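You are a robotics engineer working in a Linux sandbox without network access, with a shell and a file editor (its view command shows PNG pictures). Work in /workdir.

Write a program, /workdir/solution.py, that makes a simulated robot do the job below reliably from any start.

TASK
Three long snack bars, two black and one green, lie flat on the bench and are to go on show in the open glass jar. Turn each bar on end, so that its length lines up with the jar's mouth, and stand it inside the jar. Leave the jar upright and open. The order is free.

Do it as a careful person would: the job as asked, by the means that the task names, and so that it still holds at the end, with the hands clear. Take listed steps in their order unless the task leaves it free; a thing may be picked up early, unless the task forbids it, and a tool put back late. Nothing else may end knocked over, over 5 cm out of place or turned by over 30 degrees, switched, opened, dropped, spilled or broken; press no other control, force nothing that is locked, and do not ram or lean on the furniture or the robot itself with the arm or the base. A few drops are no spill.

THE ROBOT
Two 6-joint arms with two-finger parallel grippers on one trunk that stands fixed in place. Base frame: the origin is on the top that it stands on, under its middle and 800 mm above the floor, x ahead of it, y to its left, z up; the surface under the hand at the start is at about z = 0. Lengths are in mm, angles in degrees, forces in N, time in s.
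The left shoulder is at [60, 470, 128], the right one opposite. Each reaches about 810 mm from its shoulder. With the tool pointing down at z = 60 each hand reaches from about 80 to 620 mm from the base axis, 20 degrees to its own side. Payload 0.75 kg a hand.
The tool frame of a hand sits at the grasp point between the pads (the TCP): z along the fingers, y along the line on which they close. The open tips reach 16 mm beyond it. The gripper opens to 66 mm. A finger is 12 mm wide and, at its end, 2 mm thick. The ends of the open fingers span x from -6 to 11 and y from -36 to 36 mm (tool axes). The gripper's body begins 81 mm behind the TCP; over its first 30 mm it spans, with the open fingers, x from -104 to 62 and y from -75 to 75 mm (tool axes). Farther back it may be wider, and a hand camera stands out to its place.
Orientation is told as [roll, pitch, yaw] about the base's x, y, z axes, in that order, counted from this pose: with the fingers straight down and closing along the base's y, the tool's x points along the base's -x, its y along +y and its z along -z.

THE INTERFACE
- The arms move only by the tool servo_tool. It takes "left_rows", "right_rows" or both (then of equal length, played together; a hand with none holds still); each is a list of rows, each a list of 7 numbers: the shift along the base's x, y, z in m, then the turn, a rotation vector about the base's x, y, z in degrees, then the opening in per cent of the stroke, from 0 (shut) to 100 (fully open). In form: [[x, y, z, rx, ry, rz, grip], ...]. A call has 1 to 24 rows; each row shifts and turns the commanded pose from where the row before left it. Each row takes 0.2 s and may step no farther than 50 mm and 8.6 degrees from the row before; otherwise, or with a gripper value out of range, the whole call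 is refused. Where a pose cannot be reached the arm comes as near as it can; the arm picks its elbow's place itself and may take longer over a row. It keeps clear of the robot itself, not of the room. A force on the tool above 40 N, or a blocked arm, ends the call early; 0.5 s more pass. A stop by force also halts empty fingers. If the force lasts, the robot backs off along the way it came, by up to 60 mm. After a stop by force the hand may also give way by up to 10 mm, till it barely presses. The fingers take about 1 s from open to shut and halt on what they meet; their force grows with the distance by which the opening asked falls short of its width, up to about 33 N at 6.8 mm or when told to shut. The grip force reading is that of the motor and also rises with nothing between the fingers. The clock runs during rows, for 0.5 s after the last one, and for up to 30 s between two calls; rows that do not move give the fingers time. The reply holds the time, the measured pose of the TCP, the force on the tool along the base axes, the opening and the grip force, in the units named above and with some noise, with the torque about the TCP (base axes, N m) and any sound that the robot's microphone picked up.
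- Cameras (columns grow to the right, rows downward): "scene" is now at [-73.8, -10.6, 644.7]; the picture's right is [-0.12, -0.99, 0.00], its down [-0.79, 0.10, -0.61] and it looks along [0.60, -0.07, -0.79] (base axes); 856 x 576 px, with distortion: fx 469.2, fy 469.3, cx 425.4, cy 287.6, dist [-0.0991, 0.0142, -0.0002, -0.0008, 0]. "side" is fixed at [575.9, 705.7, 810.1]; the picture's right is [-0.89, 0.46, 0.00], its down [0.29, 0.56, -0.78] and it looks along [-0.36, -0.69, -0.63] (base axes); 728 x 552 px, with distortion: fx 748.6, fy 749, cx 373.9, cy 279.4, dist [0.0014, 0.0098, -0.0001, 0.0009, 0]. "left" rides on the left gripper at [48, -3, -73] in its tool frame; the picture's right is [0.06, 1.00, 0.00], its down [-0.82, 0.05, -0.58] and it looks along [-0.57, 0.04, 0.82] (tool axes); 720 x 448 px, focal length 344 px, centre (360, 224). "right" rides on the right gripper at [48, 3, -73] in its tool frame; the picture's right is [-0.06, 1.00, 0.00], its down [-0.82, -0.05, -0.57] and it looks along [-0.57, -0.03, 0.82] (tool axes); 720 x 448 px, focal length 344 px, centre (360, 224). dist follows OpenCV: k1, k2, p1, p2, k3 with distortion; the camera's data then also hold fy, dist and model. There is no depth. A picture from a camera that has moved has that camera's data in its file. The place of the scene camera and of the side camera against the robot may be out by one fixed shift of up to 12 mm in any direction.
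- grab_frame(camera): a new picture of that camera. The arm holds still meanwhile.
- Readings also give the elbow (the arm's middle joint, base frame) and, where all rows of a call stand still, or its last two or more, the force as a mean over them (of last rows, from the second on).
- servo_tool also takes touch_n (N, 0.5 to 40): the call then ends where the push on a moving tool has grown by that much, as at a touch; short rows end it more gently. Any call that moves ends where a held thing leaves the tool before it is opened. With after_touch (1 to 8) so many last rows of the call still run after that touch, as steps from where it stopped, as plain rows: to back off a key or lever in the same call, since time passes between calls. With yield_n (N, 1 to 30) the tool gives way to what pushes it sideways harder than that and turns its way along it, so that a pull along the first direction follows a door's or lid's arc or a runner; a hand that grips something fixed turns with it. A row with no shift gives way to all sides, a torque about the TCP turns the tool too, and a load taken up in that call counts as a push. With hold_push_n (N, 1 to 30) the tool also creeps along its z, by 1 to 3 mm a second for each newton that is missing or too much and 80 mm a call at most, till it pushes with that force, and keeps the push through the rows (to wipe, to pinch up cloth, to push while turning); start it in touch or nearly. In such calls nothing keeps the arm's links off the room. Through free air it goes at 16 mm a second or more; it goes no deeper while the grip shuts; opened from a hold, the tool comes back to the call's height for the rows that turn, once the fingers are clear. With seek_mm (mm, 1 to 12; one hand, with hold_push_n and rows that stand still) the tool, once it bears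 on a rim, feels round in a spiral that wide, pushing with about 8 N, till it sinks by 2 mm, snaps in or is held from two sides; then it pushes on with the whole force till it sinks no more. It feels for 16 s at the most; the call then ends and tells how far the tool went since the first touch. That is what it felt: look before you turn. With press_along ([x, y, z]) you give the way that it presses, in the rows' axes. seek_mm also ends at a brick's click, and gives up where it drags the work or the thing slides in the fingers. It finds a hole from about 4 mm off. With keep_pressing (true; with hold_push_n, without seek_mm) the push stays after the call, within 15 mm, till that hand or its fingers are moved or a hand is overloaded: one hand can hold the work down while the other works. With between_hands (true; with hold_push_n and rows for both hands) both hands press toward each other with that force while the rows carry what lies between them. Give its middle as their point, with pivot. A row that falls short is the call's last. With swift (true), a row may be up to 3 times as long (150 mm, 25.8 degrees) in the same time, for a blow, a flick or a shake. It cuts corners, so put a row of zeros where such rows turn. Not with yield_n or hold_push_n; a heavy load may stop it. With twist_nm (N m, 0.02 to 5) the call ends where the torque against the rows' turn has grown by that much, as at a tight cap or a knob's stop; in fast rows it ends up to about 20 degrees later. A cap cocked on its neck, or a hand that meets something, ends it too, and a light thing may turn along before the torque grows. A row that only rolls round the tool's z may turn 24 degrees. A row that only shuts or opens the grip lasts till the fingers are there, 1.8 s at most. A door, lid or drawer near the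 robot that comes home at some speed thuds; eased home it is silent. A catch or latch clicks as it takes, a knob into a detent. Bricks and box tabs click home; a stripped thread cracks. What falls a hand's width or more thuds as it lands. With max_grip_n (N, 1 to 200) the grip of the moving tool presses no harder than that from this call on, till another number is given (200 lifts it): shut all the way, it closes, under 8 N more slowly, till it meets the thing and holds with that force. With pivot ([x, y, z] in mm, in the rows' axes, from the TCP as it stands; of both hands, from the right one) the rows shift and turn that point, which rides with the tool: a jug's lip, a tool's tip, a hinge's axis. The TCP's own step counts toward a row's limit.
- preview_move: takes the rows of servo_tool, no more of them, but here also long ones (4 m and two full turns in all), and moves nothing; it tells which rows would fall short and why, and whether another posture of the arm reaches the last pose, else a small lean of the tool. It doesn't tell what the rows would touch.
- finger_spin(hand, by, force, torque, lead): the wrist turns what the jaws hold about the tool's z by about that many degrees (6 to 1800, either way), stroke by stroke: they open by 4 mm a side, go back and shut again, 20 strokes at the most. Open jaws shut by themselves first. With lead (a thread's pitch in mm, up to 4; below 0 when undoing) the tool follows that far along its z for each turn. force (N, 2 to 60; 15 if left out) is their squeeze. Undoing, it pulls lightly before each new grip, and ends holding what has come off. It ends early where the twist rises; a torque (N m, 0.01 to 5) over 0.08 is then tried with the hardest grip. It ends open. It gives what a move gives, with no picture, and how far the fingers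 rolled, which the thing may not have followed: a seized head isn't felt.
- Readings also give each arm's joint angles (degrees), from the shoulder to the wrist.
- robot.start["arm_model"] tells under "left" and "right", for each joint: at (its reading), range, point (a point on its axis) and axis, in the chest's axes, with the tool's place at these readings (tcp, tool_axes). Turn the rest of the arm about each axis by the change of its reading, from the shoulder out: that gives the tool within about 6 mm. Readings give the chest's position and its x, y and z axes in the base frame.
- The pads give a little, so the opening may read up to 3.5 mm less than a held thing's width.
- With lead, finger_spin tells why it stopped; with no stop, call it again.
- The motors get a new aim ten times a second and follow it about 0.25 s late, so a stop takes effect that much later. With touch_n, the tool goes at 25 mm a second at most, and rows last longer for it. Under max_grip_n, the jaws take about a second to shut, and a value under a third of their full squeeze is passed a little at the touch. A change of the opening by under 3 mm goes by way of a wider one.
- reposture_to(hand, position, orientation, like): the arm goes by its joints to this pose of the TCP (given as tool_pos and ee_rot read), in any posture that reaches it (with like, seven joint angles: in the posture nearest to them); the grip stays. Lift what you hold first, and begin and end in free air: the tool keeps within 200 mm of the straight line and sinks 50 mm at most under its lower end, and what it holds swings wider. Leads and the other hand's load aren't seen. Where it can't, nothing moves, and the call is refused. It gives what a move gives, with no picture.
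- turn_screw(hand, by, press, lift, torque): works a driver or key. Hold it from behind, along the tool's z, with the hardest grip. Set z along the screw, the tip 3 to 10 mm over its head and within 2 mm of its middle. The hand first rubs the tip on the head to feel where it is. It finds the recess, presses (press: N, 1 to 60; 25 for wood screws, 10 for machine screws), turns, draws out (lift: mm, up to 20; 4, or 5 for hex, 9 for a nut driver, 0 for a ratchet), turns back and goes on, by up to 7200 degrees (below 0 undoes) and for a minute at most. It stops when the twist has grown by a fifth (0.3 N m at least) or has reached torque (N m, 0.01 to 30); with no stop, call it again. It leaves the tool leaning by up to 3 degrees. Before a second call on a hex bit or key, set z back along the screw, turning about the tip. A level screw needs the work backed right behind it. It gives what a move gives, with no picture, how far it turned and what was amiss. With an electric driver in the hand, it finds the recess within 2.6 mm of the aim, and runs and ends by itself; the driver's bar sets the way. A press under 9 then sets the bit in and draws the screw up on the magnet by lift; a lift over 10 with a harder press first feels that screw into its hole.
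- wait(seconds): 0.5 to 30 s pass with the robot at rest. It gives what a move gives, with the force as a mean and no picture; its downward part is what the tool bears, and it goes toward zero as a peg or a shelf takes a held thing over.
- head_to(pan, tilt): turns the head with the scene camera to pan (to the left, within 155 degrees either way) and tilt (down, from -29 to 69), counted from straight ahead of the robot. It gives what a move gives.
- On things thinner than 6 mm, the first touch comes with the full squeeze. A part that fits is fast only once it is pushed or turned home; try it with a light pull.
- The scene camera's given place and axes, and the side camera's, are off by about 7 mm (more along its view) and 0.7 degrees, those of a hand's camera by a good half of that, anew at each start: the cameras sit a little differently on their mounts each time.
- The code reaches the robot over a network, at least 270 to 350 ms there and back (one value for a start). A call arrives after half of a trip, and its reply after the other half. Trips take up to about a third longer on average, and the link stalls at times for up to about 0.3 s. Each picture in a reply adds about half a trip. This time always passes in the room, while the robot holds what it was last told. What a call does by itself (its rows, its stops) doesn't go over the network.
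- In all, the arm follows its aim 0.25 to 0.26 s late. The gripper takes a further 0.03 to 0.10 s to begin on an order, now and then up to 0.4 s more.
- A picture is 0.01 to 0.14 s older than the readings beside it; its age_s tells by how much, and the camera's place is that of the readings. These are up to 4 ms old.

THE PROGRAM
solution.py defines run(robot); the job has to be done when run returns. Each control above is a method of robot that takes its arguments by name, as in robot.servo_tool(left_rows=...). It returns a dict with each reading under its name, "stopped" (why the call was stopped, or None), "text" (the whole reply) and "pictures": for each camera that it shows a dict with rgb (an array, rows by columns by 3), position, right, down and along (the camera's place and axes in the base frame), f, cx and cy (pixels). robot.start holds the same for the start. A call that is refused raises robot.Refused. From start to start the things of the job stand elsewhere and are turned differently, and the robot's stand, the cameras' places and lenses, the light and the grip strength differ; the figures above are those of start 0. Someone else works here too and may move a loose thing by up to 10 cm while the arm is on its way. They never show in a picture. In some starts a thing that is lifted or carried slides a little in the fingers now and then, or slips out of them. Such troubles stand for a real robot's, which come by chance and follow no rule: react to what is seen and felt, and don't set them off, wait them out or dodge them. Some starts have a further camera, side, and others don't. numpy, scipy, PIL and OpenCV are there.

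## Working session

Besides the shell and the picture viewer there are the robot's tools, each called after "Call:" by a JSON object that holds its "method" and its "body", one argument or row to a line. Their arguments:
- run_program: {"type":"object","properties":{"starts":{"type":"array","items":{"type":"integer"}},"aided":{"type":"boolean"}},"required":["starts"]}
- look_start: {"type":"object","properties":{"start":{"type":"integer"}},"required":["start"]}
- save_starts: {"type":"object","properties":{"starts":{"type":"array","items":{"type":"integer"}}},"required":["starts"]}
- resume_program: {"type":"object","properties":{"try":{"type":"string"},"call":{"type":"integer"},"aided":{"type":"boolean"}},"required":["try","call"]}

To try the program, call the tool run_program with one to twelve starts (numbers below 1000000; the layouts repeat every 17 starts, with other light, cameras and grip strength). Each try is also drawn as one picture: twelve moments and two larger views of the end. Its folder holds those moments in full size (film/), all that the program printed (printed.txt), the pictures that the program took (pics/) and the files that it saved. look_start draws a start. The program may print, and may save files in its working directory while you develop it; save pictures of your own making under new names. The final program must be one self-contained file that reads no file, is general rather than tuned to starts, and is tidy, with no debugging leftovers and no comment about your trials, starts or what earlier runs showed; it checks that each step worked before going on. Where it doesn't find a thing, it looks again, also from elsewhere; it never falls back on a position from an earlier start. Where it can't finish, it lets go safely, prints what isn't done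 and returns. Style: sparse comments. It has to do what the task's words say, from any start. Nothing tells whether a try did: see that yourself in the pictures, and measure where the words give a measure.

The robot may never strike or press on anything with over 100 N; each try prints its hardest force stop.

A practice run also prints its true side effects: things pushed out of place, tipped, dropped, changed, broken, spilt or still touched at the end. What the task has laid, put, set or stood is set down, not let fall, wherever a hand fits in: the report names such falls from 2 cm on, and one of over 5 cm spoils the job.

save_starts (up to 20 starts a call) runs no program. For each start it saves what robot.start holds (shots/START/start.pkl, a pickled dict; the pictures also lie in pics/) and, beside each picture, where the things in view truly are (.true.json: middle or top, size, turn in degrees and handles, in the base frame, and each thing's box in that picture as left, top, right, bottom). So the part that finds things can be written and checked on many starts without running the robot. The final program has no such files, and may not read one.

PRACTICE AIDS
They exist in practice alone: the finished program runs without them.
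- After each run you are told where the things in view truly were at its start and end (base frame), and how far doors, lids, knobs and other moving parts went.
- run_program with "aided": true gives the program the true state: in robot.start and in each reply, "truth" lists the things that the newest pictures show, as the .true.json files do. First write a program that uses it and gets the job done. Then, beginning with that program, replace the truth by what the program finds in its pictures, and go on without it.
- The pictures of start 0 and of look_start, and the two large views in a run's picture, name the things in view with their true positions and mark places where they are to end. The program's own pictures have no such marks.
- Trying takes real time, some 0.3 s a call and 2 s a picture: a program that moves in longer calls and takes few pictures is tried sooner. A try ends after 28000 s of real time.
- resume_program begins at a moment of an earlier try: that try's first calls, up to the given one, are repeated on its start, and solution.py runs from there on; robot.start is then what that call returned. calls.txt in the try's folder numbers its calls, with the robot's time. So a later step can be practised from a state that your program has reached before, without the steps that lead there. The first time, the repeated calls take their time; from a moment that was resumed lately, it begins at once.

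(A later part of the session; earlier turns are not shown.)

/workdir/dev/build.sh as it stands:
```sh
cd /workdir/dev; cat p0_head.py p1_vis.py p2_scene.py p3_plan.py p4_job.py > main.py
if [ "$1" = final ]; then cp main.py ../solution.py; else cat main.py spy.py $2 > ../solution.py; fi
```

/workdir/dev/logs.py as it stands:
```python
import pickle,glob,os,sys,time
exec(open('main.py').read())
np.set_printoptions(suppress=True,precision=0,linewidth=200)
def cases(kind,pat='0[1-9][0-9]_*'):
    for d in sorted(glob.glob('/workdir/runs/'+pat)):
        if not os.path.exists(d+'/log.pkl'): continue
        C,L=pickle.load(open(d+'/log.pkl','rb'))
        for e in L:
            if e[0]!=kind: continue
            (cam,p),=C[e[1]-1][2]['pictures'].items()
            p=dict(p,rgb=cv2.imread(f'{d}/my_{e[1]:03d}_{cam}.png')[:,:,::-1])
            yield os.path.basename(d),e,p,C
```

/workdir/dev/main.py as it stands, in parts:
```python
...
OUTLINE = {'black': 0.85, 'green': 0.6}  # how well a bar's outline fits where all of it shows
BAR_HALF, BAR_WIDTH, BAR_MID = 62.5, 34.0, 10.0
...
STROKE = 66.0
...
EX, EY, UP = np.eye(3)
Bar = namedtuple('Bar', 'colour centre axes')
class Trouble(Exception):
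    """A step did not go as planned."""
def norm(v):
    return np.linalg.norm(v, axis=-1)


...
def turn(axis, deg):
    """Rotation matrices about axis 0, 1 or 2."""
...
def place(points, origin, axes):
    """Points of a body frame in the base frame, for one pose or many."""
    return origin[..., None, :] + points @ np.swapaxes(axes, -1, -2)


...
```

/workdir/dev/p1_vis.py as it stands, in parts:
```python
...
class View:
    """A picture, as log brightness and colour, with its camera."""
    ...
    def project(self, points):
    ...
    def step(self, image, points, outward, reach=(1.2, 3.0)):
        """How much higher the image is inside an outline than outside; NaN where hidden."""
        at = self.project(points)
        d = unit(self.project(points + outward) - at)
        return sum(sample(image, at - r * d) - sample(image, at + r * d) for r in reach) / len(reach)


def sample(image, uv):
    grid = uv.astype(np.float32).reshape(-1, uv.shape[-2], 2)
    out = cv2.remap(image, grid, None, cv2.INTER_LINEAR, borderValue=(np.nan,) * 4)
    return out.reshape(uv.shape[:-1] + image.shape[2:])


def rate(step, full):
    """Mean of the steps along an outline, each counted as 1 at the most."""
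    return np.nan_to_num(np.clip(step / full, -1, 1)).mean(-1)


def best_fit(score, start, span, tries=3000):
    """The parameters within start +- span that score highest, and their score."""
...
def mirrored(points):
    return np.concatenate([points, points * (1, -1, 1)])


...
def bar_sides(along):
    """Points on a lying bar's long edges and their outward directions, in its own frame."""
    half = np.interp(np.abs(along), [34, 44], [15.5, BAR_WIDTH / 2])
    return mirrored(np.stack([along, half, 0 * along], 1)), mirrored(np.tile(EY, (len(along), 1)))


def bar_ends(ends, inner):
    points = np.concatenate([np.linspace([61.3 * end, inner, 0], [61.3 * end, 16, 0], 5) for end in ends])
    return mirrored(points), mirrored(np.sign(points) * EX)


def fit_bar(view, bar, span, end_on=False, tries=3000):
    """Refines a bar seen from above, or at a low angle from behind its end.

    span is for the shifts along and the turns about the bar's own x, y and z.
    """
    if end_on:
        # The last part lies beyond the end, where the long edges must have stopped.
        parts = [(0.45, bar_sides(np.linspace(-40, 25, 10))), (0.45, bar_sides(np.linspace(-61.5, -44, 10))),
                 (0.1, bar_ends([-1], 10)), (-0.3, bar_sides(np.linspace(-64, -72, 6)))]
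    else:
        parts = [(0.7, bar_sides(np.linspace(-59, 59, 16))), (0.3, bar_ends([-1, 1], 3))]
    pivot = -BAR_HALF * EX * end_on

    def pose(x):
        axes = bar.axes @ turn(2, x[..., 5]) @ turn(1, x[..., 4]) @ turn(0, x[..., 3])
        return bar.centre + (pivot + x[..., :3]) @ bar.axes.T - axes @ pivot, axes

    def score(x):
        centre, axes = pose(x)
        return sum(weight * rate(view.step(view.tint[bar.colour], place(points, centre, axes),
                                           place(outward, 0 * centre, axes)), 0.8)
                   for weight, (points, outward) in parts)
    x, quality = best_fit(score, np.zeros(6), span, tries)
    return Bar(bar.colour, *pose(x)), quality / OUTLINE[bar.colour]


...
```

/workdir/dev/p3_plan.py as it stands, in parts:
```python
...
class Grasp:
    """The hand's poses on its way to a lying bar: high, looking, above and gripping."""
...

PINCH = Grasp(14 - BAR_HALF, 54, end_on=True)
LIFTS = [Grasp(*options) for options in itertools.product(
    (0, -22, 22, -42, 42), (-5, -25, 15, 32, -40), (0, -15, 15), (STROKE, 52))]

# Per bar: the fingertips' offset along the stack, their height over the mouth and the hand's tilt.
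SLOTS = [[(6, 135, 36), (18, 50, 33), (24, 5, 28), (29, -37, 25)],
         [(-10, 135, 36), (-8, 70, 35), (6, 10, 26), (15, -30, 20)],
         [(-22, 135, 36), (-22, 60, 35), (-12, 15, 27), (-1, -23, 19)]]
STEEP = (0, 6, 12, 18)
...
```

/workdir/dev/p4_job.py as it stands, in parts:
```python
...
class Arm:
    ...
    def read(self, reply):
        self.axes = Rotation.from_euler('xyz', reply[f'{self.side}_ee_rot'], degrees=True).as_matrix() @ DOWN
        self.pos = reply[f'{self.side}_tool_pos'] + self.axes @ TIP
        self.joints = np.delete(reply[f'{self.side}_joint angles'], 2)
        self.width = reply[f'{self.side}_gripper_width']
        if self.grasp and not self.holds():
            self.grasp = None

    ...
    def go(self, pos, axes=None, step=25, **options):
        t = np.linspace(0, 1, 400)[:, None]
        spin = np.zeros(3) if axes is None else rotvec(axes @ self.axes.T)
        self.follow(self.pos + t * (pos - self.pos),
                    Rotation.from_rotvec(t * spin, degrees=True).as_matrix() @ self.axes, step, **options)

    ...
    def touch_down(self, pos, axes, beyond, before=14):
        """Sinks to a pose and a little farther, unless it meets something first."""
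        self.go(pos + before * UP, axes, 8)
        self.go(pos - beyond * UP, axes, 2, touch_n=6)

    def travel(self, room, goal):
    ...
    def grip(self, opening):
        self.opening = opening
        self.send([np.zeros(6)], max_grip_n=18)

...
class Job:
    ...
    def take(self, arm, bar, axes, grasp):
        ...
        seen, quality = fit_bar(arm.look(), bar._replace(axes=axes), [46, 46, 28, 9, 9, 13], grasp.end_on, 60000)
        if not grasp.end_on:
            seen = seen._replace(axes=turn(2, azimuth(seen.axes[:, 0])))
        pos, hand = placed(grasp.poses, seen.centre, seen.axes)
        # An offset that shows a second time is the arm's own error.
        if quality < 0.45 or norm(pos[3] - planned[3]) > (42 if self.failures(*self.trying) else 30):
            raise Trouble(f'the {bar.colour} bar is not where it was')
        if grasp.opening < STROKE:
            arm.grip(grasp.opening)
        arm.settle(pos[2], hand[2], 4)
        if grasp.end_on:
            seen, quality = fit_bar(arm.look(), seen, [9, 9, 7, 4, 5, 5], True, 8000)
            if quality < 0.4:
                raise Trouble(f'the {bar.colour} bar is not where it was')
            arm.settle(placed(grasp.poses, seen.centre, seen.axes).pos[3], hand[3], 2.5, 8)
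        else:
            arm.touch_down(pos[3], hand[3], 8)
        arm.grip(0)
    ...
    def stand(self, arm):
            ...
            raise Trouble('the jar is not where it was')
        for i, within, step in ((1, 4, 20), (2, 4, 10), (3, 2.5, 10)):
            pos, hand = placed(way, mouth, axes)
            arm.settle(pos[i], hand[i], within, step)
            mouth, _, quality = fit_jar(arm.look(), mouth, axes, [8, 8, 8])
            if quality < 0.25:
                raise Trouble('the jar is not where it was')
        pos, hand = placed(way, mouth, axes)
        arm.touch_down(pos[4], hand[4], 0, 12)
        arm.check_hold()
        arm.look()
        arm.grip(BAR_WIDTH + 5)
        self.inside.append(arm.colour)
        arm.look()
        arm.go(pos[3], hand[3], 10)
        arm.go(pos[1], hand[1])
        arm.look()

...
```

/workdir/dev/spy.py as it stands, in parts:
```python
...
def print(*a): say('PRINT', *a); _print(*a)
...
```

View /workdir/pics/z.png

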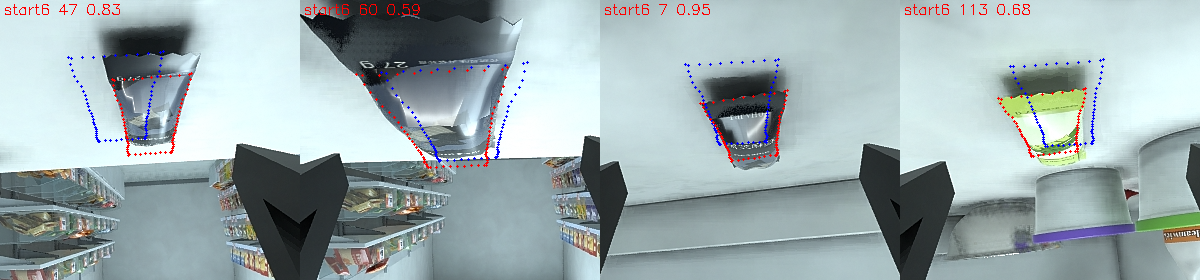

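```bash
cd /workdir/dev && cat > t_end2.py <<'E'
from logs import *
def fit2(view,bar,span,variant,tries):
    img=view.tint[bar.colour]; pivot=-BAR_HALF*EX
    def pose(x):
        axes = bar.axes @ turn(2, x[..., 5]) @ turn(1, x[..., 4]) @ turn(0, x[..., 3])
        return bar.centre + (pivot + x[..., :3]) @ bar.axes.T - axes @ pivot, axes
    def score(x):
        c,A=pose(x)
        def e(po): return rate(view.step(img,place(po[0],c,A),place(po[1],0*c,A)),0.8)
        s=.45*e(bar_sides(np.linspace(-40,25,10)))+.45*e(bar_sides(np.linspace(-61.5,-44,10)))+.1*e(bar_ends([-1],10))
        P,O=bar_sides(np.linspace(-64,-72,6))
        if variant in(1,5): s=s-.3*np.max([e((P+k*O,O)) for k in (-1,0,1,2)],0)
        else: s=s-.3*e((P,O))
        if variant in(4,5):
            C=mirrored(np.array([[-65,16,0],[-67,17,0],[-69,18,0.],[-65,18,0]]));I=mirrored(np.array([[-60,15,0],[-59,14,0],[-58,15,0.],[-58,14,0]]))
            g=lambda p: sample(img,view.project(place(p,c,A)))
            s=s+.3*rate(g(I)-g(C),.8)
        return s
    x,q=best_fit(score,np.zeros(6),span,tries)
    return Bar(bar.colour,*pose(x)),q,x
if __name__=='__main__':
  ims=[]
  for name,e,p,C in cases('bar','018_start6'):
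    _,n,pos,axes,g,b,q,end_on=e; g=Bar(*g); b=Bar(*b)
    if n not in(47,56,113): continue
    v=View(p,pos,axes)
    for var in (0,1,4,5):
        t,qt,x=fit2(v,g,[46,46,28,9,9,13],var,60000); print(n,var,x,round(qt,2))
        im=np.ascontiguousarray(p['rgb'][:,:,::-1]); pts=np.concatenate([bar_sides(np.linspace(-62,62,25))[0],bar_ends([-1,1],0)[0]])
        for u in v.project(place(pts,t.centre,t.axes)): cv2.circle(im,tuple(u.round().astype(int).tolist()),1,(0,0,255),-1)
        c=np.clip(v.project(t.centre).round().astype(int),(150,110),(570,308)); ims.append(im[c[1]-110:c[1]+70,c[0]-150:c[0]+150].copy())
  cv2.imwrite('/workdir/pics/z.png',np.vstack([np.hstack(ims[k:k+4]) for k in range(0,len(ims),4)]))
E
time python3 t_end2.py
```

```text
47 0 [26. 15. -2.  0. -4.  3.] 0.7
47 1 [-3. 11.  4.  9.  1.  4.] 0.61
47 4 [-9. 12.  5.  1.  2.  4.] 0.75
47 5 [13. 11. -9. -9.  8.  2.] 0.8
56 0 [25. 14. -2. -2. -4.  3.] 0.69
56 1 [-2. 11.  4.  9.  1.  4.] 0.61
56 4 [ 7. 11.  4.  9.  2.  5.] 0.83
56 5 [-10.  11.   5.  -0.   2.   4.] 0.72
113 0 [ 7. -7.  8. -3.  2. -2.] 0.41
113 1 [ 7. -7.  8. -4.  2. -2.] 0.41
113 4 [ 7. -7.  8. -4.  2. -2.] 0.65
113 5 [ 7. -7.  8. -4.  2. -2.] 0.65
real	0m45.143s
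user	0m44.926s
sys	0m0.171s
```

View /workdir/pics/z.png

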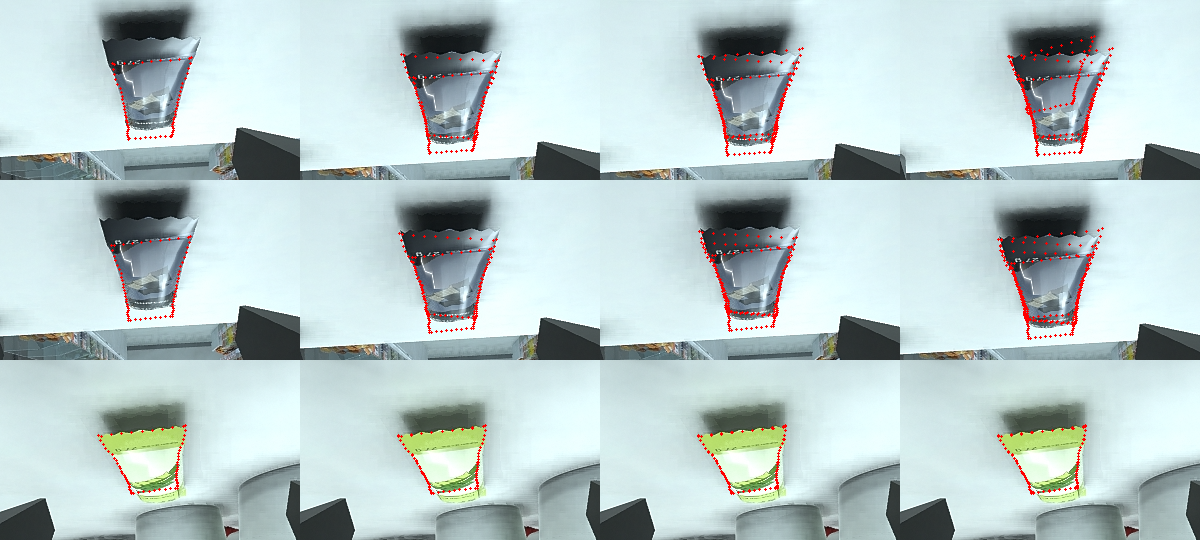

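```bash
cd /workdir/dev && cat > v_all.py <<'E'
from logs import *
ims=[]; col=sys.argv[2]
for name,e,p,C in cases('bar',sys.argv[1]):
    _,n,pos,axes,g,b,q,end_on=e; g=Bar(*g); b=Bar(*b)
    if not end_on or q<.45 or b.colour!=col: continue
    v=View(p,pos,axes)
    if (norm(pos-b.centre)>170)!=(sys.argv[3]=='far'): continue
    im=p['rgb'][:,:,::-1].copy(); pts=np.concatenate([bar_sides(np.linspace(-62,62,13))[0]])
    for u in v.project(place(pts,b.centre,b.axes)): cv2.circle(im,tuple(u.round().astype(int).tolist()),1,(0,0,255),-1)
    c=np.clip(v.project(b.centre).round().astype(int),(100,110),(620,308)); im=im[c[1]-100:c[1]+50,c[0]-100:c[0]+100].copy()
    cv2.putText(im,f'{name[1:3]}{name[9:]} {n} {q:.2f}',(3,144),0,.45,(0,0,255),1); ims.append(im)
while len(ims)%7: ims.append(ims[0]*0)
cv2.imwrite('/workdir/pics/z.png',np.vstack([np.hstack(ims[k:k+7]) for k in range(0,len(ims),7)]))
print(len(ims))
E
python3 v_all.py '01[58]*' black far
```

```text
49
```

View /workdir/pics/z.png

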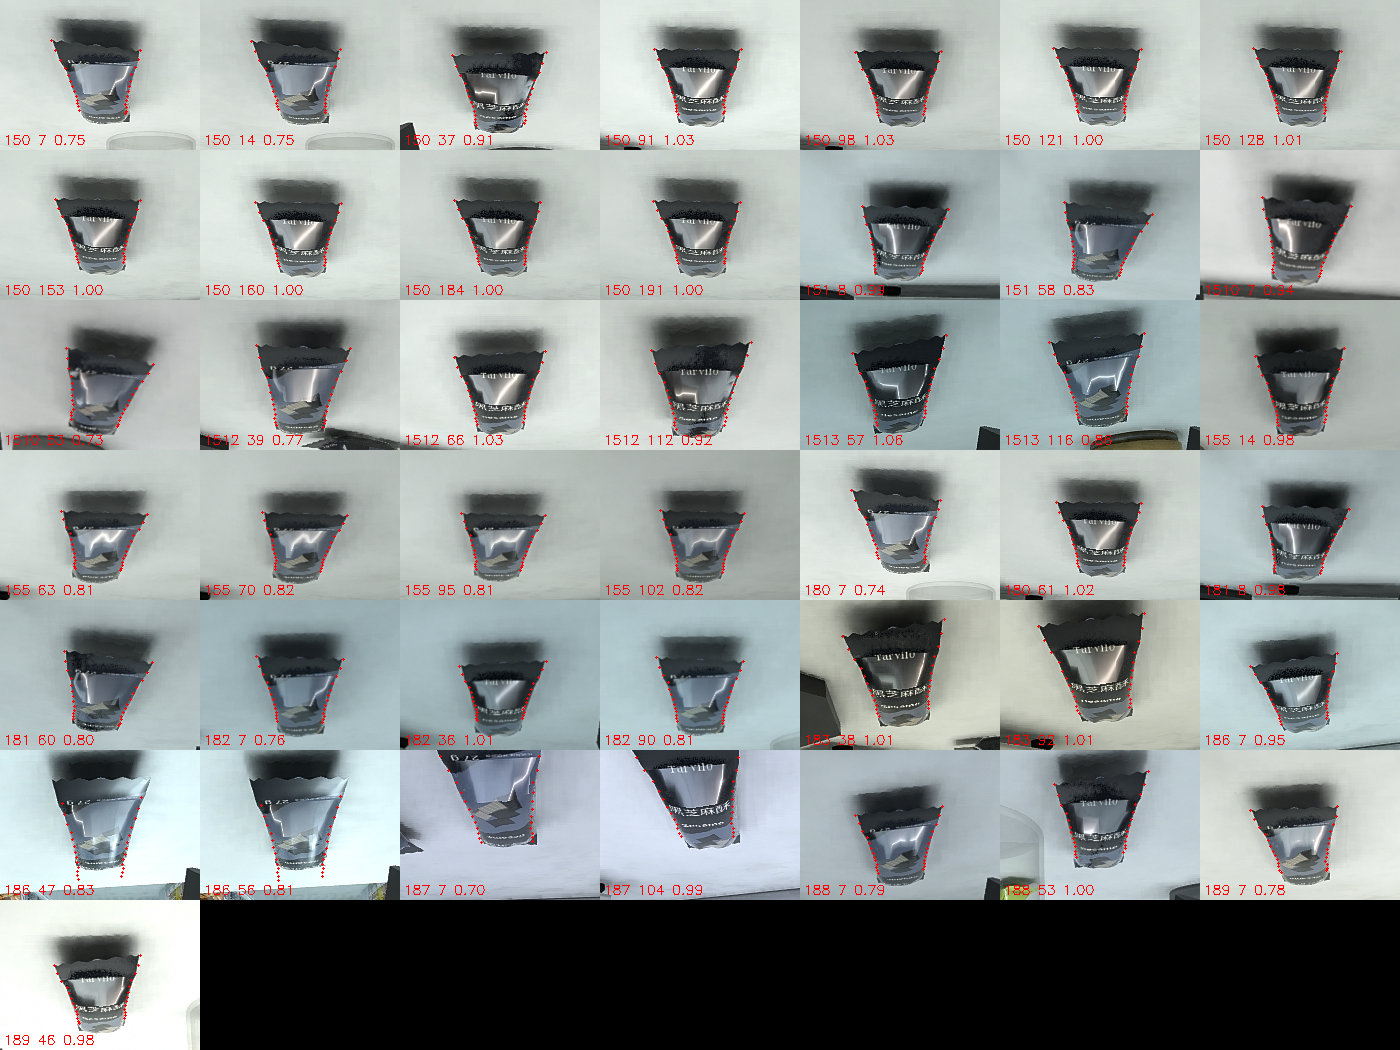

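```bash
cd /workdir/dev && python3 - <<'E'
s=open('t_end2.py').read()
s=s.replace("        if variant in(4,5):","""        if variant in (2,6,7):
            F=np.linspace([36,-8,9],[36,8,9],5)
            s=s+.2*np.max([e((F+k*UP,np.tile(UP,(5,1)))) for k in (-1,0,1)],0)
        if variant in(4,5,6,7):""").replace("if variant in(1,5)","if variant in(1,5,7)").replace("(0,1,4,5)","(2,4,6,7)").replace("np.ascontiguousarray(p['rgb'][:,:,::-1])","p['rgb'][:,:,::-1].copy()")
open('t_end2.py','w').write(s)
E
time python3 t_end2.py
```

```text
47 2 [ 8. 11.  3.  9.  2.  5.] 0.8
47 4 [-9. 12.  5.  1.  2.  4.] 0.75
47 6 [ 7. 11.  3.  9.  2.  5.] 0.97
47 7 [ 8. 12.  3.  9.  3.  5.] 0.92
56 2 [ 7. 11.  3.  9.  2.  5.] 0.79
56 4 [ 7. 11.  4.  9.  2.  5.] 0.83
56 6 [ 6. 11.  4.  9.  2.  5.] 0.98
56 7 [13.  9. -9. -8. -5.  6.] 0.87
113 2 [ 5. -7.  9. -3.  5. -2.] 0.48
113 4 [ 7. -7.  8. -4.  2. -2.] 0.65
113 6 [ 5. -7.  9. -3.  5. -2.] 0.72
113 7 [ 8. -7.  8. -3.  1. -2.] 0.71
real	0m48.867s
user	0m48.647s
sys	0m0.160s
```

View /workdir/pics/z.png

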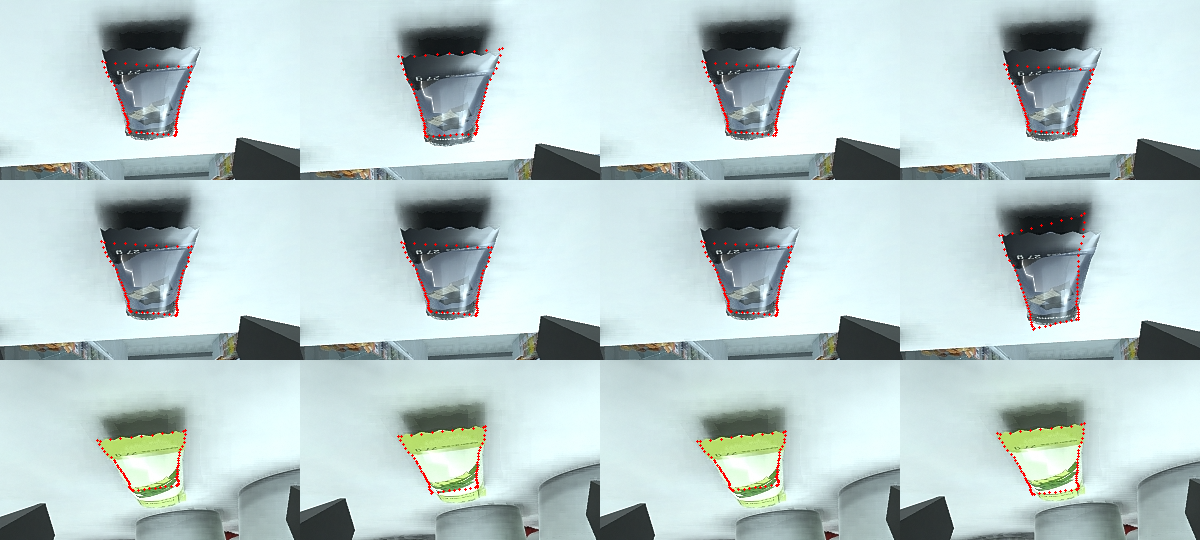

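```bash
cd /workdir/dev && cat > t_end2.py <<'E'
from logs import *
def fit2(view,bar,span,variant,tries):
    full,far,corner,prior=variant
    img=view.tint[bar.colour]; pivot=-BAR_HALF*EX
    def pose(x):
        axes = bar.axes @ turn(2, x[..., 5]) @ turn(1, x[..., 4]) @ turn(0, x[..., 3])
        return bar.centre + (pivot + x[..., :3]) @ bar.axes.T - axes @ pivot, axes
    def score(x):
        c,A=pose(x)
        def e(po):
            st=view.step(img,place(po[0],c,A),place(po[1],0*c,A))
            return sum(rate(st,f) for f in full)/len(full)
        s=.45*e(bar_sides(np.linspace(-40,25,10)))+.45*e(bar_sides(np.linspace(-61.5,-44,10)))+.1*e(bar_ends([-1],10))
        P,O=bar_sides(np.linspace(-64,-72,6))
        s=s-corner*e((P,O))
        if far: s=s+far*e((np.linspace([36,-8,9],[36,8,9],5),np.tile(UP,(5,1))))
        return s-prior*((x[...,3:5]/9)**2).sum(-1)
    x,q=best_fit(score,np.zeros(6),span,tries)
    return Bar(bar.colour,*pose(x)),q,x
if __name__=='__main__':
  ims=[]
  for name,e,p,C in cases('bar','018_start6'):
    _,n,pos,axes,g,b,q,end_on=e; g=Bar(*g); b=Bar(*b)
    if n not in(47,56,113): continue
    v=View(p,pos,axes)
    for var in eval(sys.argv[1]):
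        t,qt,x=fit2(v,g,[46,46,28,9,9,13],var,60000); print(n,var,x,round(qt,2))
        im=p['rgb'][:,:,::-1].copy(); pts=np.concatenate([bar_sides(np.linspace(-62,62,25))[0],bar_ends([-1,1],0)[0]])
        for u in v.project(place(pts,t.centre,t.axes)): cv2.circle(im,tuple(u.round().astype(int).tolist()),1,(0,0,255),-1)
        c=np.clip(v.project(t.centre).round().astype(int),(150,110),(570,308)); ims.append(im[c[1]-110:c[1]+70,c[0]-150:c[0]+150].copy())
  cv2.imwrite('/workdir/pics/z.png',np.vstack([np.hstack(ims[k:k+4]) for k in range(0,len(ims),4)]))
E
time python3 t_end2.py '[((.3,),0,.3,0),((.3,),.15,.3,.03),((.25,.8),.15,.4,.03),((.25,.8),0,.4,.03)]'
```

```text
47 ((0.3,), 0, 0.3, 0) [31. 16. -4. -3. -4.  3.] 1.13
47 ((0.3,), 0.15, 0.3, 0.03) [30. 16. -4. -3. -4.  3.] 1.13
47 ((0.25, 0.8), 0.15, 0.4, 0.03) [29. 15. -3. -2. -4.  3.] 0.96
47 ((0.25, 0.8), 0, 0.4, 0.03) [29. 15. -4. -2. -4.  3.] 0.96
56 ((0.3,), 0, 0.3, 0) [30. 15. -3. -3. -4.  3.] 1.12
56 ((0.3,), 0.15, 0.3, 0.03) [27. 15. -3. -2.  0.  3.] 1.12
56 ((0.25, 0.8), 0.15, 0.4, 0.03) [27. 15. -3. -2. -4.  3.] 0.95
56 ((0.25, 0.8), 0, 0.4, 0.03) [28. 15. -3. -2. -4.  3.] 0.95
113 ((0.3,), 0, 0.3, 0) [ 7. -6.  8. -4.  2. -3.] 0.76
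113 ((0.3,), 0.15, 0.3, 0.03) [ 7. -7.  8. -3.  0. -1.] 0.86
113 ((0.25, 0.8), 0.15, 0.4, 0.03) [ 7. -7.  8. -3.  0. -1.] 0.66
113 ((0.25, 0.8), 0, 0.4, 0.03) [ 6. -6.  9. -3.  2. -2.] 0.58
real	0m40.325s
user	0m38.314s
sys	0m0.462s
```

View /workdir/pics/z.png

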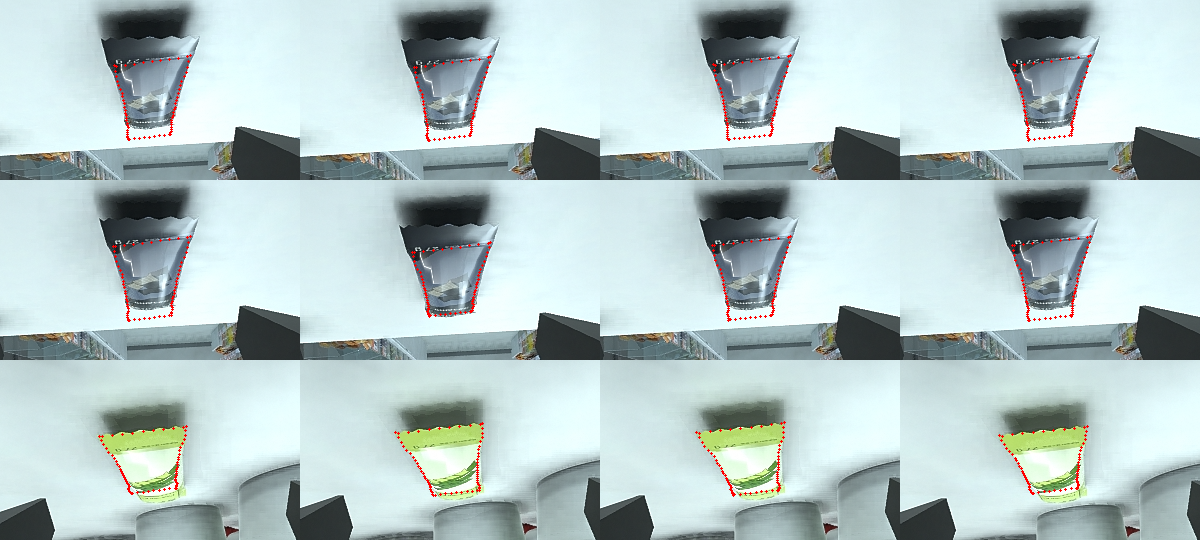

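```bash
cd /workdir/dev && cat > z1.py <<'E'
from logs import *
ims=[]
for name,e,p,C in cases('bar','018_start6'):
    _,n,pos,axes,g,b,q,end_on=e; g=Bar(*g); b=Bar(*b)
    if n not in(47,7): continue
    v=View(p,pos,axes)
    c=v.project(b.centre).round().astype(int); o=c-(70,95)
    im=cv2.resize(p['rgb'][o[1]:o[1]+130,o[0]:o[0]+140,::-1],None,fx=5,fy=5,interpolation=cv2.INTER_CUBIC)
    pts=np.concatenate([bar_sides(np.linspace(-62,62,25))[0]])
    for u in v.project(place(pts,b.centre,b.axes)): cv2.circle(im,tuple(((u-o+.5)*5).round().astype(int).tolist()),2,(0,0,255),-1)
    for u in v.project(place(bar_sides(np.linspace(-64,-72,6))[0],b.centre,b.axes)): cv2.circle(im,tuple(((u-o+.5)*5).round().astype(int).tolist()),2,(0,255,0),-1)
    ims.append(im)
cv2.imwrite('/workdir/pics/z.png',np.hstack(ims))
E
python3 z1.py
```

```text
(no output)
```

View /workdir/pics/z.png

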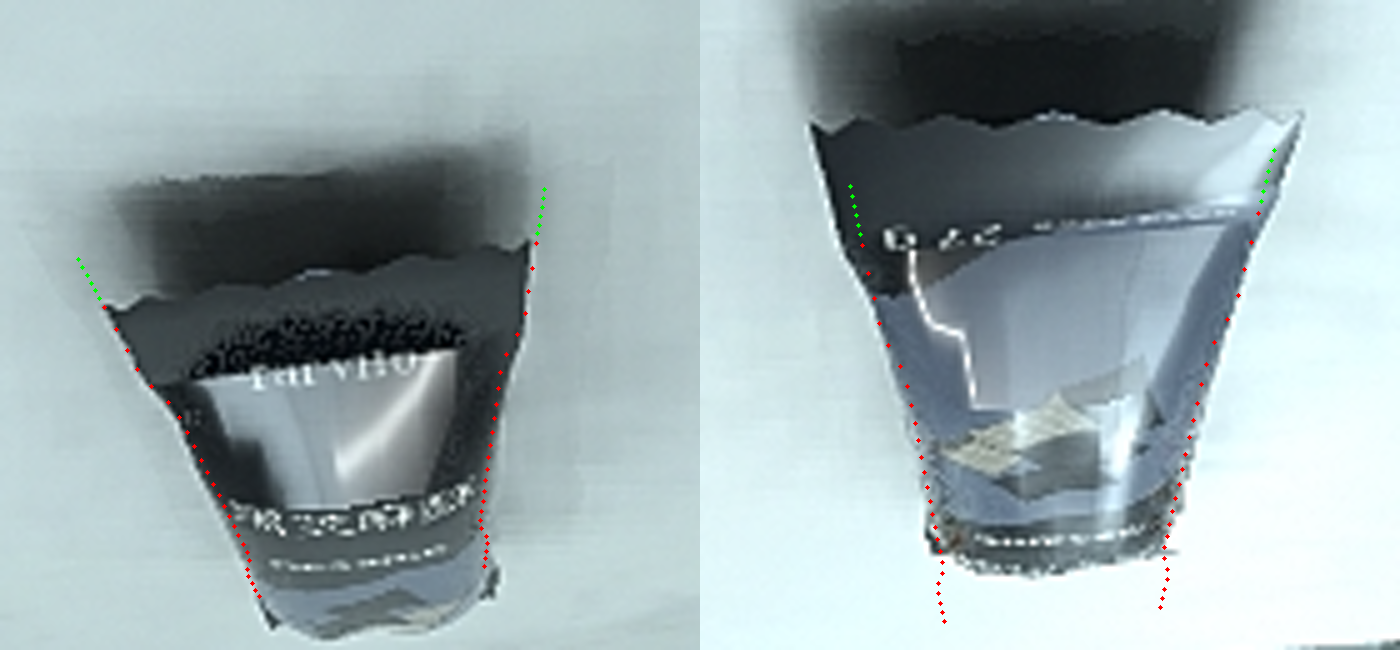

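```bash
cd /workdir/dev && python3 - <<'E'
s=open('t_end2.py').read()
a=s.index("def fit2"); b=s.index("if __name__")
s=s[:a]+'''def fit2(view,bar,span,variant,tries):
    full,far,corner,size=variant
    img=view.tint[bar.colour]; pivot=-BAR_HALF*EX
    def pose(x):
        axes = bar.axes @ turn(2, x[..., 5]) @ turn(1, x[..., 4]) @ turn(0, x[..., 3])
        return bar.centre + (pivot + x[..., :3]) @ bar.axes.T - axes @ pivot, axes
    def length(c,A):
        u=view.project(place(np.array([[-61,0,0.],[25,0,0]]),c,A)); return norm(u[...,0,:]-u[...,1,:])
    L0=length(bar.centre,bar.axes)
    def score(x,size=size):
        c,A=pose(x)
        def st(po): return view.step(img,place(po[0],c,A),place(po[1],0*c,A))
        def e(po): return rate(st(po),full)
        s=.45*e(bar_sides(np.linspace(-40,25,10)))+.45*e(bar_sides(np.linspace(-61.5,-44,10)))+.1*e(bar_ends([-1],10))
        P,O=bar_sides(np.linspace(-64,-70,4))
        s=s-corner*rate(np.max([np.abs(st((P+k*O,O))) for k in (0,1.5,3)],0),full)
        if far: s=s+far*e((np.linspace([36,-8,9],[36,8,9],5),np.tile(UP,(5,1))))
        return s*(length(c,A)/L0)**size
    x,q=best_fit(score,np.zeros(6),span,tries)
    return Bar(bar.colour,*pose(x)),score(x[None],0)[0],x
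'''+s[b:]
open('t_end2.py','w').write(s)
E
time python3 t_end2.py '[(.6,0,.3,0),(.6,0,.3,.5),(.6,.1,.3,.5),(.6,.1,.2,1)]'
```

```text
47 (0.6, 0, 0.3, 0) [-4. 11.  4.  9.  1.  4.] 0.73
47 (0.6, 0, 0.3, 0.5) [-5. 11.  4.  8.  1.  4.] 0.72
47 (0.6, 0.1, 0.3, 0.5) [-5. 11.  4.  8.  1.  4.] 0.82
47 (0.6, 0.1, 0.2, 1) [-17.  11.  -0.  -6.  -4.   4.] 0.57
56 (0.6, 0, 0.3, 0) [-4. 11.  5.  9.  1.  4.] 0.72
56 (0.6, 0, 0.3, 0.5) [-4. 11.  5.  9.  1.  4.] 0.71
56 (0.6, 0.1, 0.3, 0.5) [-9. 11.  5.  1.  1.  4.] 0.74
56 (0.6, 0.1, 0.2, 1) [-5.  9. -8. -4. -7.  6.] 0.58
113 (0.6, 0, 0.3, 0) [ 7. -7.  8. -3.  2. -2.] 0.54
113 (0.6, 0, 0.3, 0.5) [ 9. -8.  7. -2. -6.  2.] 0.48
113 (0.6, 0.1, 0.3, 0.5) [ 7. -7.  8. -3. -0. -1.] 0.56
113 (0.6, 0.1, 0.2, 1) [ 9. -8.  7. -2. -6.  2.] 0.48
real	0m47.485s
user	0m46.048s
sys	0m0.226s
```

View /workdir/pics/z.png

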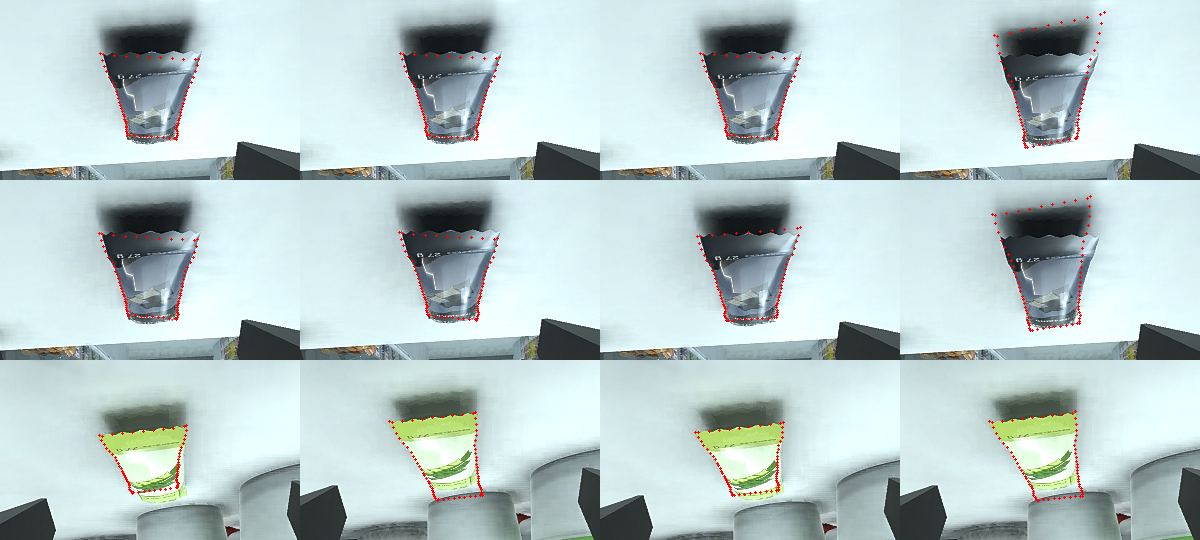

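```bash
cd /workdir/dev && cat > t_end3.py <<'E'
from t_end2 import *
seen=set(); Q={}
for name,e,p,C in cases('bar','01[58]*'):
    _,n,pos,axes,g,b,q,end_on=e; g=Bar(*g); b=Bar(*b)
    if not end_on: continue
    key=(name,tuple((g.centre/15).round()),round(pos[2]/25),q>.45)
    if key in seen: continue
    seen.add(key); v=View(p,pos,axes)
    first=norm(pos-g.centre)>172
    t,qt,x=fit2(v,g,[46,46,28,8,9,13] if first else [9,9,7,4,5,5],(.6,0,.3,0),40000 if first else 8000)
    d=((t.centre-50*t.axes[:,0])-(b.centre-50*b.axes[:,0]))@b.axes
    Q.setdefault((g.colour,first,q>.45),[]).append(round(qt/OUTLINE[g.colour],2))
    if norm(d)>2.5 and q>.45: print(name,n,g.colour,first,d,'%.2f %.2f'%(q,qt/OUTLINE[g.colour]),flush=True)
for k in Q: print(k,sorted(map(float,Q[k])))
E
cp main.py main_old.py; nohup python3 t_end3.py > t3.log 2>&1 &
sleep 2; cat tl.py; python3 tl.py 018_start9 20 48 | head -40
```

```text
# tl.py run a b : hand and true poses near the jar, call by call
import sys,pickle,glob,numpy as np
exec(open('p0_head.py').read()); DOWN=np.diag([-1.0,1,-1])
np.set_printoptions(suppress=True,precision=0,linewidth=220)
C,L=pickle.load(open(sorted(glob.glob('../runs/'+sys.argv[1]+'*'))[0]+'/log.pkl','rb'))
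for i in range(int(sys.argv[2])-1,int(sys.argv[3])):
    n,kw,r=C[i]
    if n=='servo_tool':
        s=[k for k in kw if k.endswith('rows')][0][:-5]; R=np.array(kw[s+'_rows'])
        A=Rotation.from_euler('xyz',r[s+'_ee_rot'],degrees=True).as_matrix()@DOWN
        print(i+1,R[:,:3].sum(0)*1000,'->',r[s+'_tool_pos']+A@TIP,np.array(r[s+'_ee_rot']),'F',np.array(r[s+'_force']),r[s+'_gripper_width'],'STOP' if r['stopped'] else '')
    else: print(i+1,'   ',[(t['name'][:3],*[round(v) for v in t['centre']],round(t['yaw']),t['tilt']) for t in r.get('truth',[]) if t['name'][:5] in('sesam','pea s','glass') and t['centre'][2]>25],[((e[6][0]).round().tolist(),round(float(e[6][2]),2)) for e in L if e[0]=='jar' and e[1]==i+1])
20     [('gla', 213, -105, 82, 18, 0), ('ses', 141, -107, 264, 92, 84)] [([211.0, -110.0, 165.0], 0.75)]
21 [ 66.   0. -14.] -> [ 217. -109.  300.] [  0.  35. 180.] F [ 0. 18.  8.] 33.3 
22     [('gla', 213, -105, 82, 18, 0), ('ses', 210, -107, 251, 92, 86)] [([211.0, -109.0, 165.0], 0.8)]
23 [ 13.   0. -84.] -> [ 230. -112.  219.] [ -0.  33. 180.] F [-0. 13.  5.] 33.3 
24 [-1.  4. -4.] -> [ 229. -112.  219.] [ -0.  33. 180.] F [-1. -3. -1.] 33.3 
25 [-0.  4. -4.] -> [ 229. -111.  215.] [   0.   33. -180.] F [ -3. -13.  -6.] 33.3 
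26     [('gla', 213, -105, 82, 18, 0), ('ses', 219, -109, 166, 92, 83)] [([213.0, -109.0, 165.0], 0.54)]
27 [  9.   2. -44.] -> [ 237. -105.  176.] [ -0.  28. 180.] F [-2.  2.  6.] 33.3 
28 [ 0. -4. -6.] -> [ 237. -109.  166.] [   1.   28. -180.] F [-0.  5.  6.] 33.4 
29 [ 0. -1.  4.] -> [ 237. -109.  166.] [   1.   28. -179.] F [ 0. -1. -2.] 33.4 
30 [-0.  0.  5.] -> [ 237. -112.  167.] [   2.   28. -179.] F [-1. -9. -8.] 33.4 
31     [('gla', 213, -105, 82, 18, 0), ('ses', 223, -111, 119, 92, 78)] [([214.0, -108.0, 165.0], 0.58)]
32 [  6.   3. -26.] -> [ 243. -107.  151.] [ -1.  26. 179.] F [-0.  2.  6.] 33.4 
33 [  0.  -2. -23.] -> [ 243. -109.  128.] [   0.   25. -180.] F [-1.  3.  6.] 33.4 
34     [('gla', 213, -105, 82, 18, 0), ('ses', 226, -107, 80, 92, 75)] []
35 [0. 0. 0.] -> [ 243. -109.  127.] [   0.   25. -180.] F [0. 3. 1.] 39.0 
36     [('gla', 213, -105, 82, 18, 0), ('ses', 213, -105, 51, 82, 47)] []
37 [-5.  1. 42.] -> [ 239. -111.  151.] [   3.   27. -179.] F [ 2. -1. -9.] 39.4 
38 [-21.   3. 147.] -> [ 220. -102.  304.] [  -0.   37. -180.] F [  1.  -4. -10.] 39.4 
39     [('gla', 212, -107, 82, 18, 0), ('ses', 212, -107, 51, 82, 47)] []
40 [ 114. -328.   23.] -> [ 324. -435.  330.] [-6.  2. 25.] F [13.  3. 11.] 39.4 
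41 [-19. -40.   7.] -> [ 305. -473.  338.] [-2.  1. -0.] F [13.  1.  9.] 39.4 
42     [('gla', 212, -107, 82, 18, 0), ('ses', 212, -107, 51, 82, 47)] []
43 [0. 0. 0.] -> [ 303. -474.  338.] [-2.  2. -1.] F [-1. -1. -3.] 66.1 
44 [-222.  236. -206.] -> [  92. -237.  141.] [  0. -55.   8.] F [-1.  2.  7.] 66.1 
45 [  4.   1. -86.] -> [  93. -235.   56.] [  0. -54.   8.] F [-4.  2.  6.] 66.1 
46     [('gla', 212, -107, 82, 18, 0), ('ses', 212, -107, 51, 82, 47)] []
47 [ 48.   3. -22.] -> [ 140. -232.   32.] [ -4. -52.  10.] F [-2.  3.  7.] 66.1 
48     [('gla', 212, -107, 82, 18, 0), ('ses', 212, -107, 51, 82, 47)] []
```

```bash
cd /workdir/dev && python3 - <<'E'
def sub(f,a,b):
    s=open(f).read(); assert s.count(a)==1,(f,a,s.count(a)); open(f,'w').write(s.replace(a,b))
sub('p3_plan.py','''SLOTS = [[(6, 135, 36), (18, 50, 33), (24, 5, 28), (29, -37, 25)],
         [(-10, 135, 36), (-8, 70, 35), (6, 10, 26), (15, -30, 20)],
         [(-22, 135, 36), (-22, 60, 35), (-12, 15, 27), (-1, -23, 19)]]''','''SLOTS = [[(6, 135, 36), (18, 50, 33), (26, 5, 29), (34, -40, 27)],
         [(-10, 135, 36), (-8, 70, 35), (8, 10, 30), (17, -27, 28)],
         [(-22, 135, 36), (-22, 60, 35), (-12, 15, 30), (-3, -17, 27)]]''')
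sub('p3_plan.py','''PINCH = Grasp(14 - BAR_HALF, 54, end_on=True)
LIFTS = [Grasp(*options) for options in itertools.product(
    (0, -22, 22, -42, 42), (-5, -25, 15, 32, -40), (0, -15, 15), (STROKE, 52))]''','''PINCH = Grasp(13 - BAR_HALF, 54, end_on=True)
LIFTS = [Grasp(along, tilt, lean, opening) for along, tilt, lean, opening in itertools.product(
    (0, -22, 22, -42, 42), (-5, -25, 15, 32, -40), (0, -15, 15), (STROKE, 52)) if not lean or abs(along) < 30]''')
sub('p4_job.py','''        self.go(pos - beyond * UP, axes, 2, touch_n=6)
''','''        for again in range(3):
            height = self.pos[2]
            self.go(pos - beyond * UP, axes, 2, touch_n=6)
            # Friction in the joints can pass for a touch, so an early one has to repeat.
            if self.pos[2] < pos[2] + 4 or again and height - self.pos[2] < 2:
                return
''')
sub('p4_job.py','''            arm.grip(grasp.opening)
            raise Trouble(f'the fingers missed''','''            arm.go(arm.pos + 14 * UP)
            arm.grip(grasp.opening)
            raise Trouble(f'the fingers missed''')
sub('p4_job.py','''        arm.touch_down(pos[4], hand[4], 0, 12)
''','''        arm.go(0.4 * pos[3] + 0.6 * pos[4], hand[4], 8)
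        arm.go(pos[4], hand[4], 5)
''')
sub('p1_vis.py','''        # The last part lies beyond the end, where the long edges must have stopped.
        parts = [(0.45, bar_sides(np.linspace(-40, 25, 10))), (0.45, bar_sides(np.linspace(-61.5, -44, 10))),
                 (0.1, bar_ends([-1], 10)), (-0.3, bar_sides(np.linspace(-64, -72, 6)))]
''','''        parts = [(0.45, bar_sides(np.linspace(-40, 25, 10))), (0.45, bar_sides(np.linspace(-61.5, -44, 10))),
                 (0.1, bar_ends([-1], 10))]
''')
sub('p1_vis.py','''        return sum(weight * rate(view.step(view.tint[bar.colour], place(points, centre, axes),
                                           place(outward, 0 * centre, axes)), 0.8)
                   for weight, (points, outward) in parts)
''','''
        def step(points, outward):
            return view.step(view.tint[bar.colour], place(points, centre, axes), place(outward, 0 * centre, axes))
        total = sum(weight * rate(step(*part), 0.6 if end_on else 0.8) for weight, part in parts)
        if end_on:
            # Beyond the end, the long edges must have stopped.
            points, outward = bar_sides(np.linspace(-64, -70, 4))
            total -= 0.3 * rate(np.max([np.abs(step(points + k * outward, outward)) for k in (0, 1.5, 3)], 0), 0.6)
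        return total
''')
E
cat t3.log; jobs; pgrep -f t_end3
```

```text
5180
```

```bash
cd /workdir/dev && cat ds.py | head -30; cat fake.py | head -70
```

```text
import pickle,json,glob,os,numpy as np
def starts(): return sorted(int(os.path.basename(d)) for d in glob.glob('/workdir/shots/*'))
def load(i):
    s=pickle.load(open(f'/workdir/shots/{i}/start.pkl','rb')); th={}
    for f in sorted(glob.glob(f'/workdir/shots/{i}/pics/*.true.json')):
        for t in json.load(open(f))['things']: th[(t['name'],tuple(t['centre']))]=t
    return s,list(th.values())
def named(th,*n): return [t for t in th if t['name'] in n]
from ds import *
import time,sys
exec(open('main.py').read())
np.set_printoptions(suppress=True,precision=0)
M=pickle.load(open('maps2.pkl','rb'))
class Fake:
    Refused=RuntimeError
    def __init__(s,i,bars=None,jar=None):
        s.start=load(i)[0]; s.r={k:v for k,v in s.start.items() if k!='pictures'}
        s.jar=M[i][0] if jar is None else jar; s.H=M[i][2].astype(float); s.bars=[Bar(b[0],b[1],turn(2,b[2])) for b in M[i][1]] if bars is None else bars; s.held=None; s.rows=0; s.log=[]; s.ins=0
    def servo_tool(s,max_grip_n=None,touch_n=None,**kw):
        (k,rows),=kw.items(); side=k[:-5]; assert 1<=len(rows)<=24
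        p=np.array(s.r[side+'_tool_pos'],float); R=Rotation.from_euler('xyz',s.r[side+'_ee_rot'],degrees=True).as_matrix()@DOWN
        for row in rows:
            row=np.array(row); assert norm(row[:3])<=.05 and norm(row[3:6])<=8.6,row; s.rows+=1
            p=p+row[:3]*1000; R=Rotation.from_rotvec(row[3:6],degrees=True).as_matrix()@R; q=inverse(side,p+R@TIP,R)
            if slack(q)<-3: s.log.append(f'LIMIT{q}')
        tip=p+R@TIP; w=row[6]*.66
        if w==0:
            if s.held is None:
                b=min(s.bars,key=lambda b:bar_distance(tip,b)); s.bars=[x for x in s.bars if x is not b]; s.held=(b.colour,(b.centre-tip)@R,R.T@b.axes)
            w=33.3
        elif s.held is not None:
            c=tip+R@s.held[1]; A=R@s.held[2]
            if c[2]<40: s.bars.append(Bar(s.held[0],flat(c)+10*UP,turn(2,azimuth(A[:,0]))))
            else: s.ins+=1
            s.held=None
        s.r.update({side+'_tool_pos':p,side+'_ee_rot':Rotation.from_matrix(R@DOWN).as_euler('xyz',degrees=True),side+'_joint angles':np.insert(q,2,0),side+'_gripper_width':w,'stopped':None})
        return s.r
def survey(job):
    f=job.robot; job.room=Room(f.H,f.jar,f.bars)
Job.survey=survey; Arm.look=lambda a:None
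fit_bar=lambda v,b,*a,**k:(b,1); fit_jar=lambda v,m,a,*s:(m,a,1)
def spy(name,fn):
    f=getattr(Job,name)
    def g(job,*a): job.robot.log.append(fn(job,*a)); return f(job,*a)
    setattr(Job,name,g)
spy('take',lambda j,a,b,A,g:f'{a.side[0]}:{b.colour[0]}'+('' if g.end_on else f'({g.along},{g.tilt},{g.opening:.0f})'))
spy('lay',lambda j,a,c,A:f'>{c[:2]}@{azimuth(A[:,0]):.0f}')
spy('stand',lambda j,a:f'S{j.stack:.0f}')
def go(f,i):
    global print
    t=time.time(); import builtins
    print=lambda *a: f.log.append('!'+str(a[0]))
    run(f); print=builtins.print
    print(i,'OK' if f.ins==3 else 'FAIL',f.rows,round(time.time()-t),' '.join(f.log)[:230],flush=True)
if __name__=='__main__':
    for i in map(int,sys.argv[1:]): go(Fake(i),i)
```

```bash
cd /workdir/dev && while pgrep -f t_end3 >/dev/null; do sleep 10; done; cat t3.log
```

```text
018_start6 7 black True [-4.  0.  1.] 0.95 1.01
018_start6 47 black True [-30.  -2.   7.] 0.83 0.86
018_start6 60 black False [-4. -0.  1.] 0.59 0.67
('black', np.True_, np.True_) [0.82, 0.86, 0.86, 0.86, 0.87, 0.88, 0.89, 0.9, 0.91, 0.92, 0.93, 0.95, 0.95, 0.96, 0.98, 0.99, 1.01, 1.01, 1.01, 1.01, 1.02, 1.03, 1.04, 1.05, 1.05, 1.05, 1.05, 1.06, 1.06, 1.06, 1.07, 1.07, 1.07, 1.08, 1.11]
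('black', np.False_, np.True_) [0.67, 0.84, 0.89, 0.9, 0.9, 0.92, 0.93, 0.93, 0.94, 0.94, 0.96, 0.98, 0.99, 1.01, 1.01, 1.01, 1.02, 1.03, 1.04, 1.05, 1.05, 1.06, 1.06, 1.06, 1.06, 1.1, 1.1, 1.13]
('green', np.True_, np.True_) [0.82, 0.85, 0.88, 0.9, 0.9, 0.93, 0.98, 1.22, 1.29, 1.31, 1.32, 1.36]
('green', np.False_, np.True_) [0.78, 0.83, 0.85, 0.85, 0.85, 0.86, 0.92, 1.1, 1.18, 1.19, 1.26, 1.29]
('black', np.False_, np.False_) [0.07]
('black', np.True_, np.False_) [0.66]
('green', np.True_, np.False_) [0.78]
```

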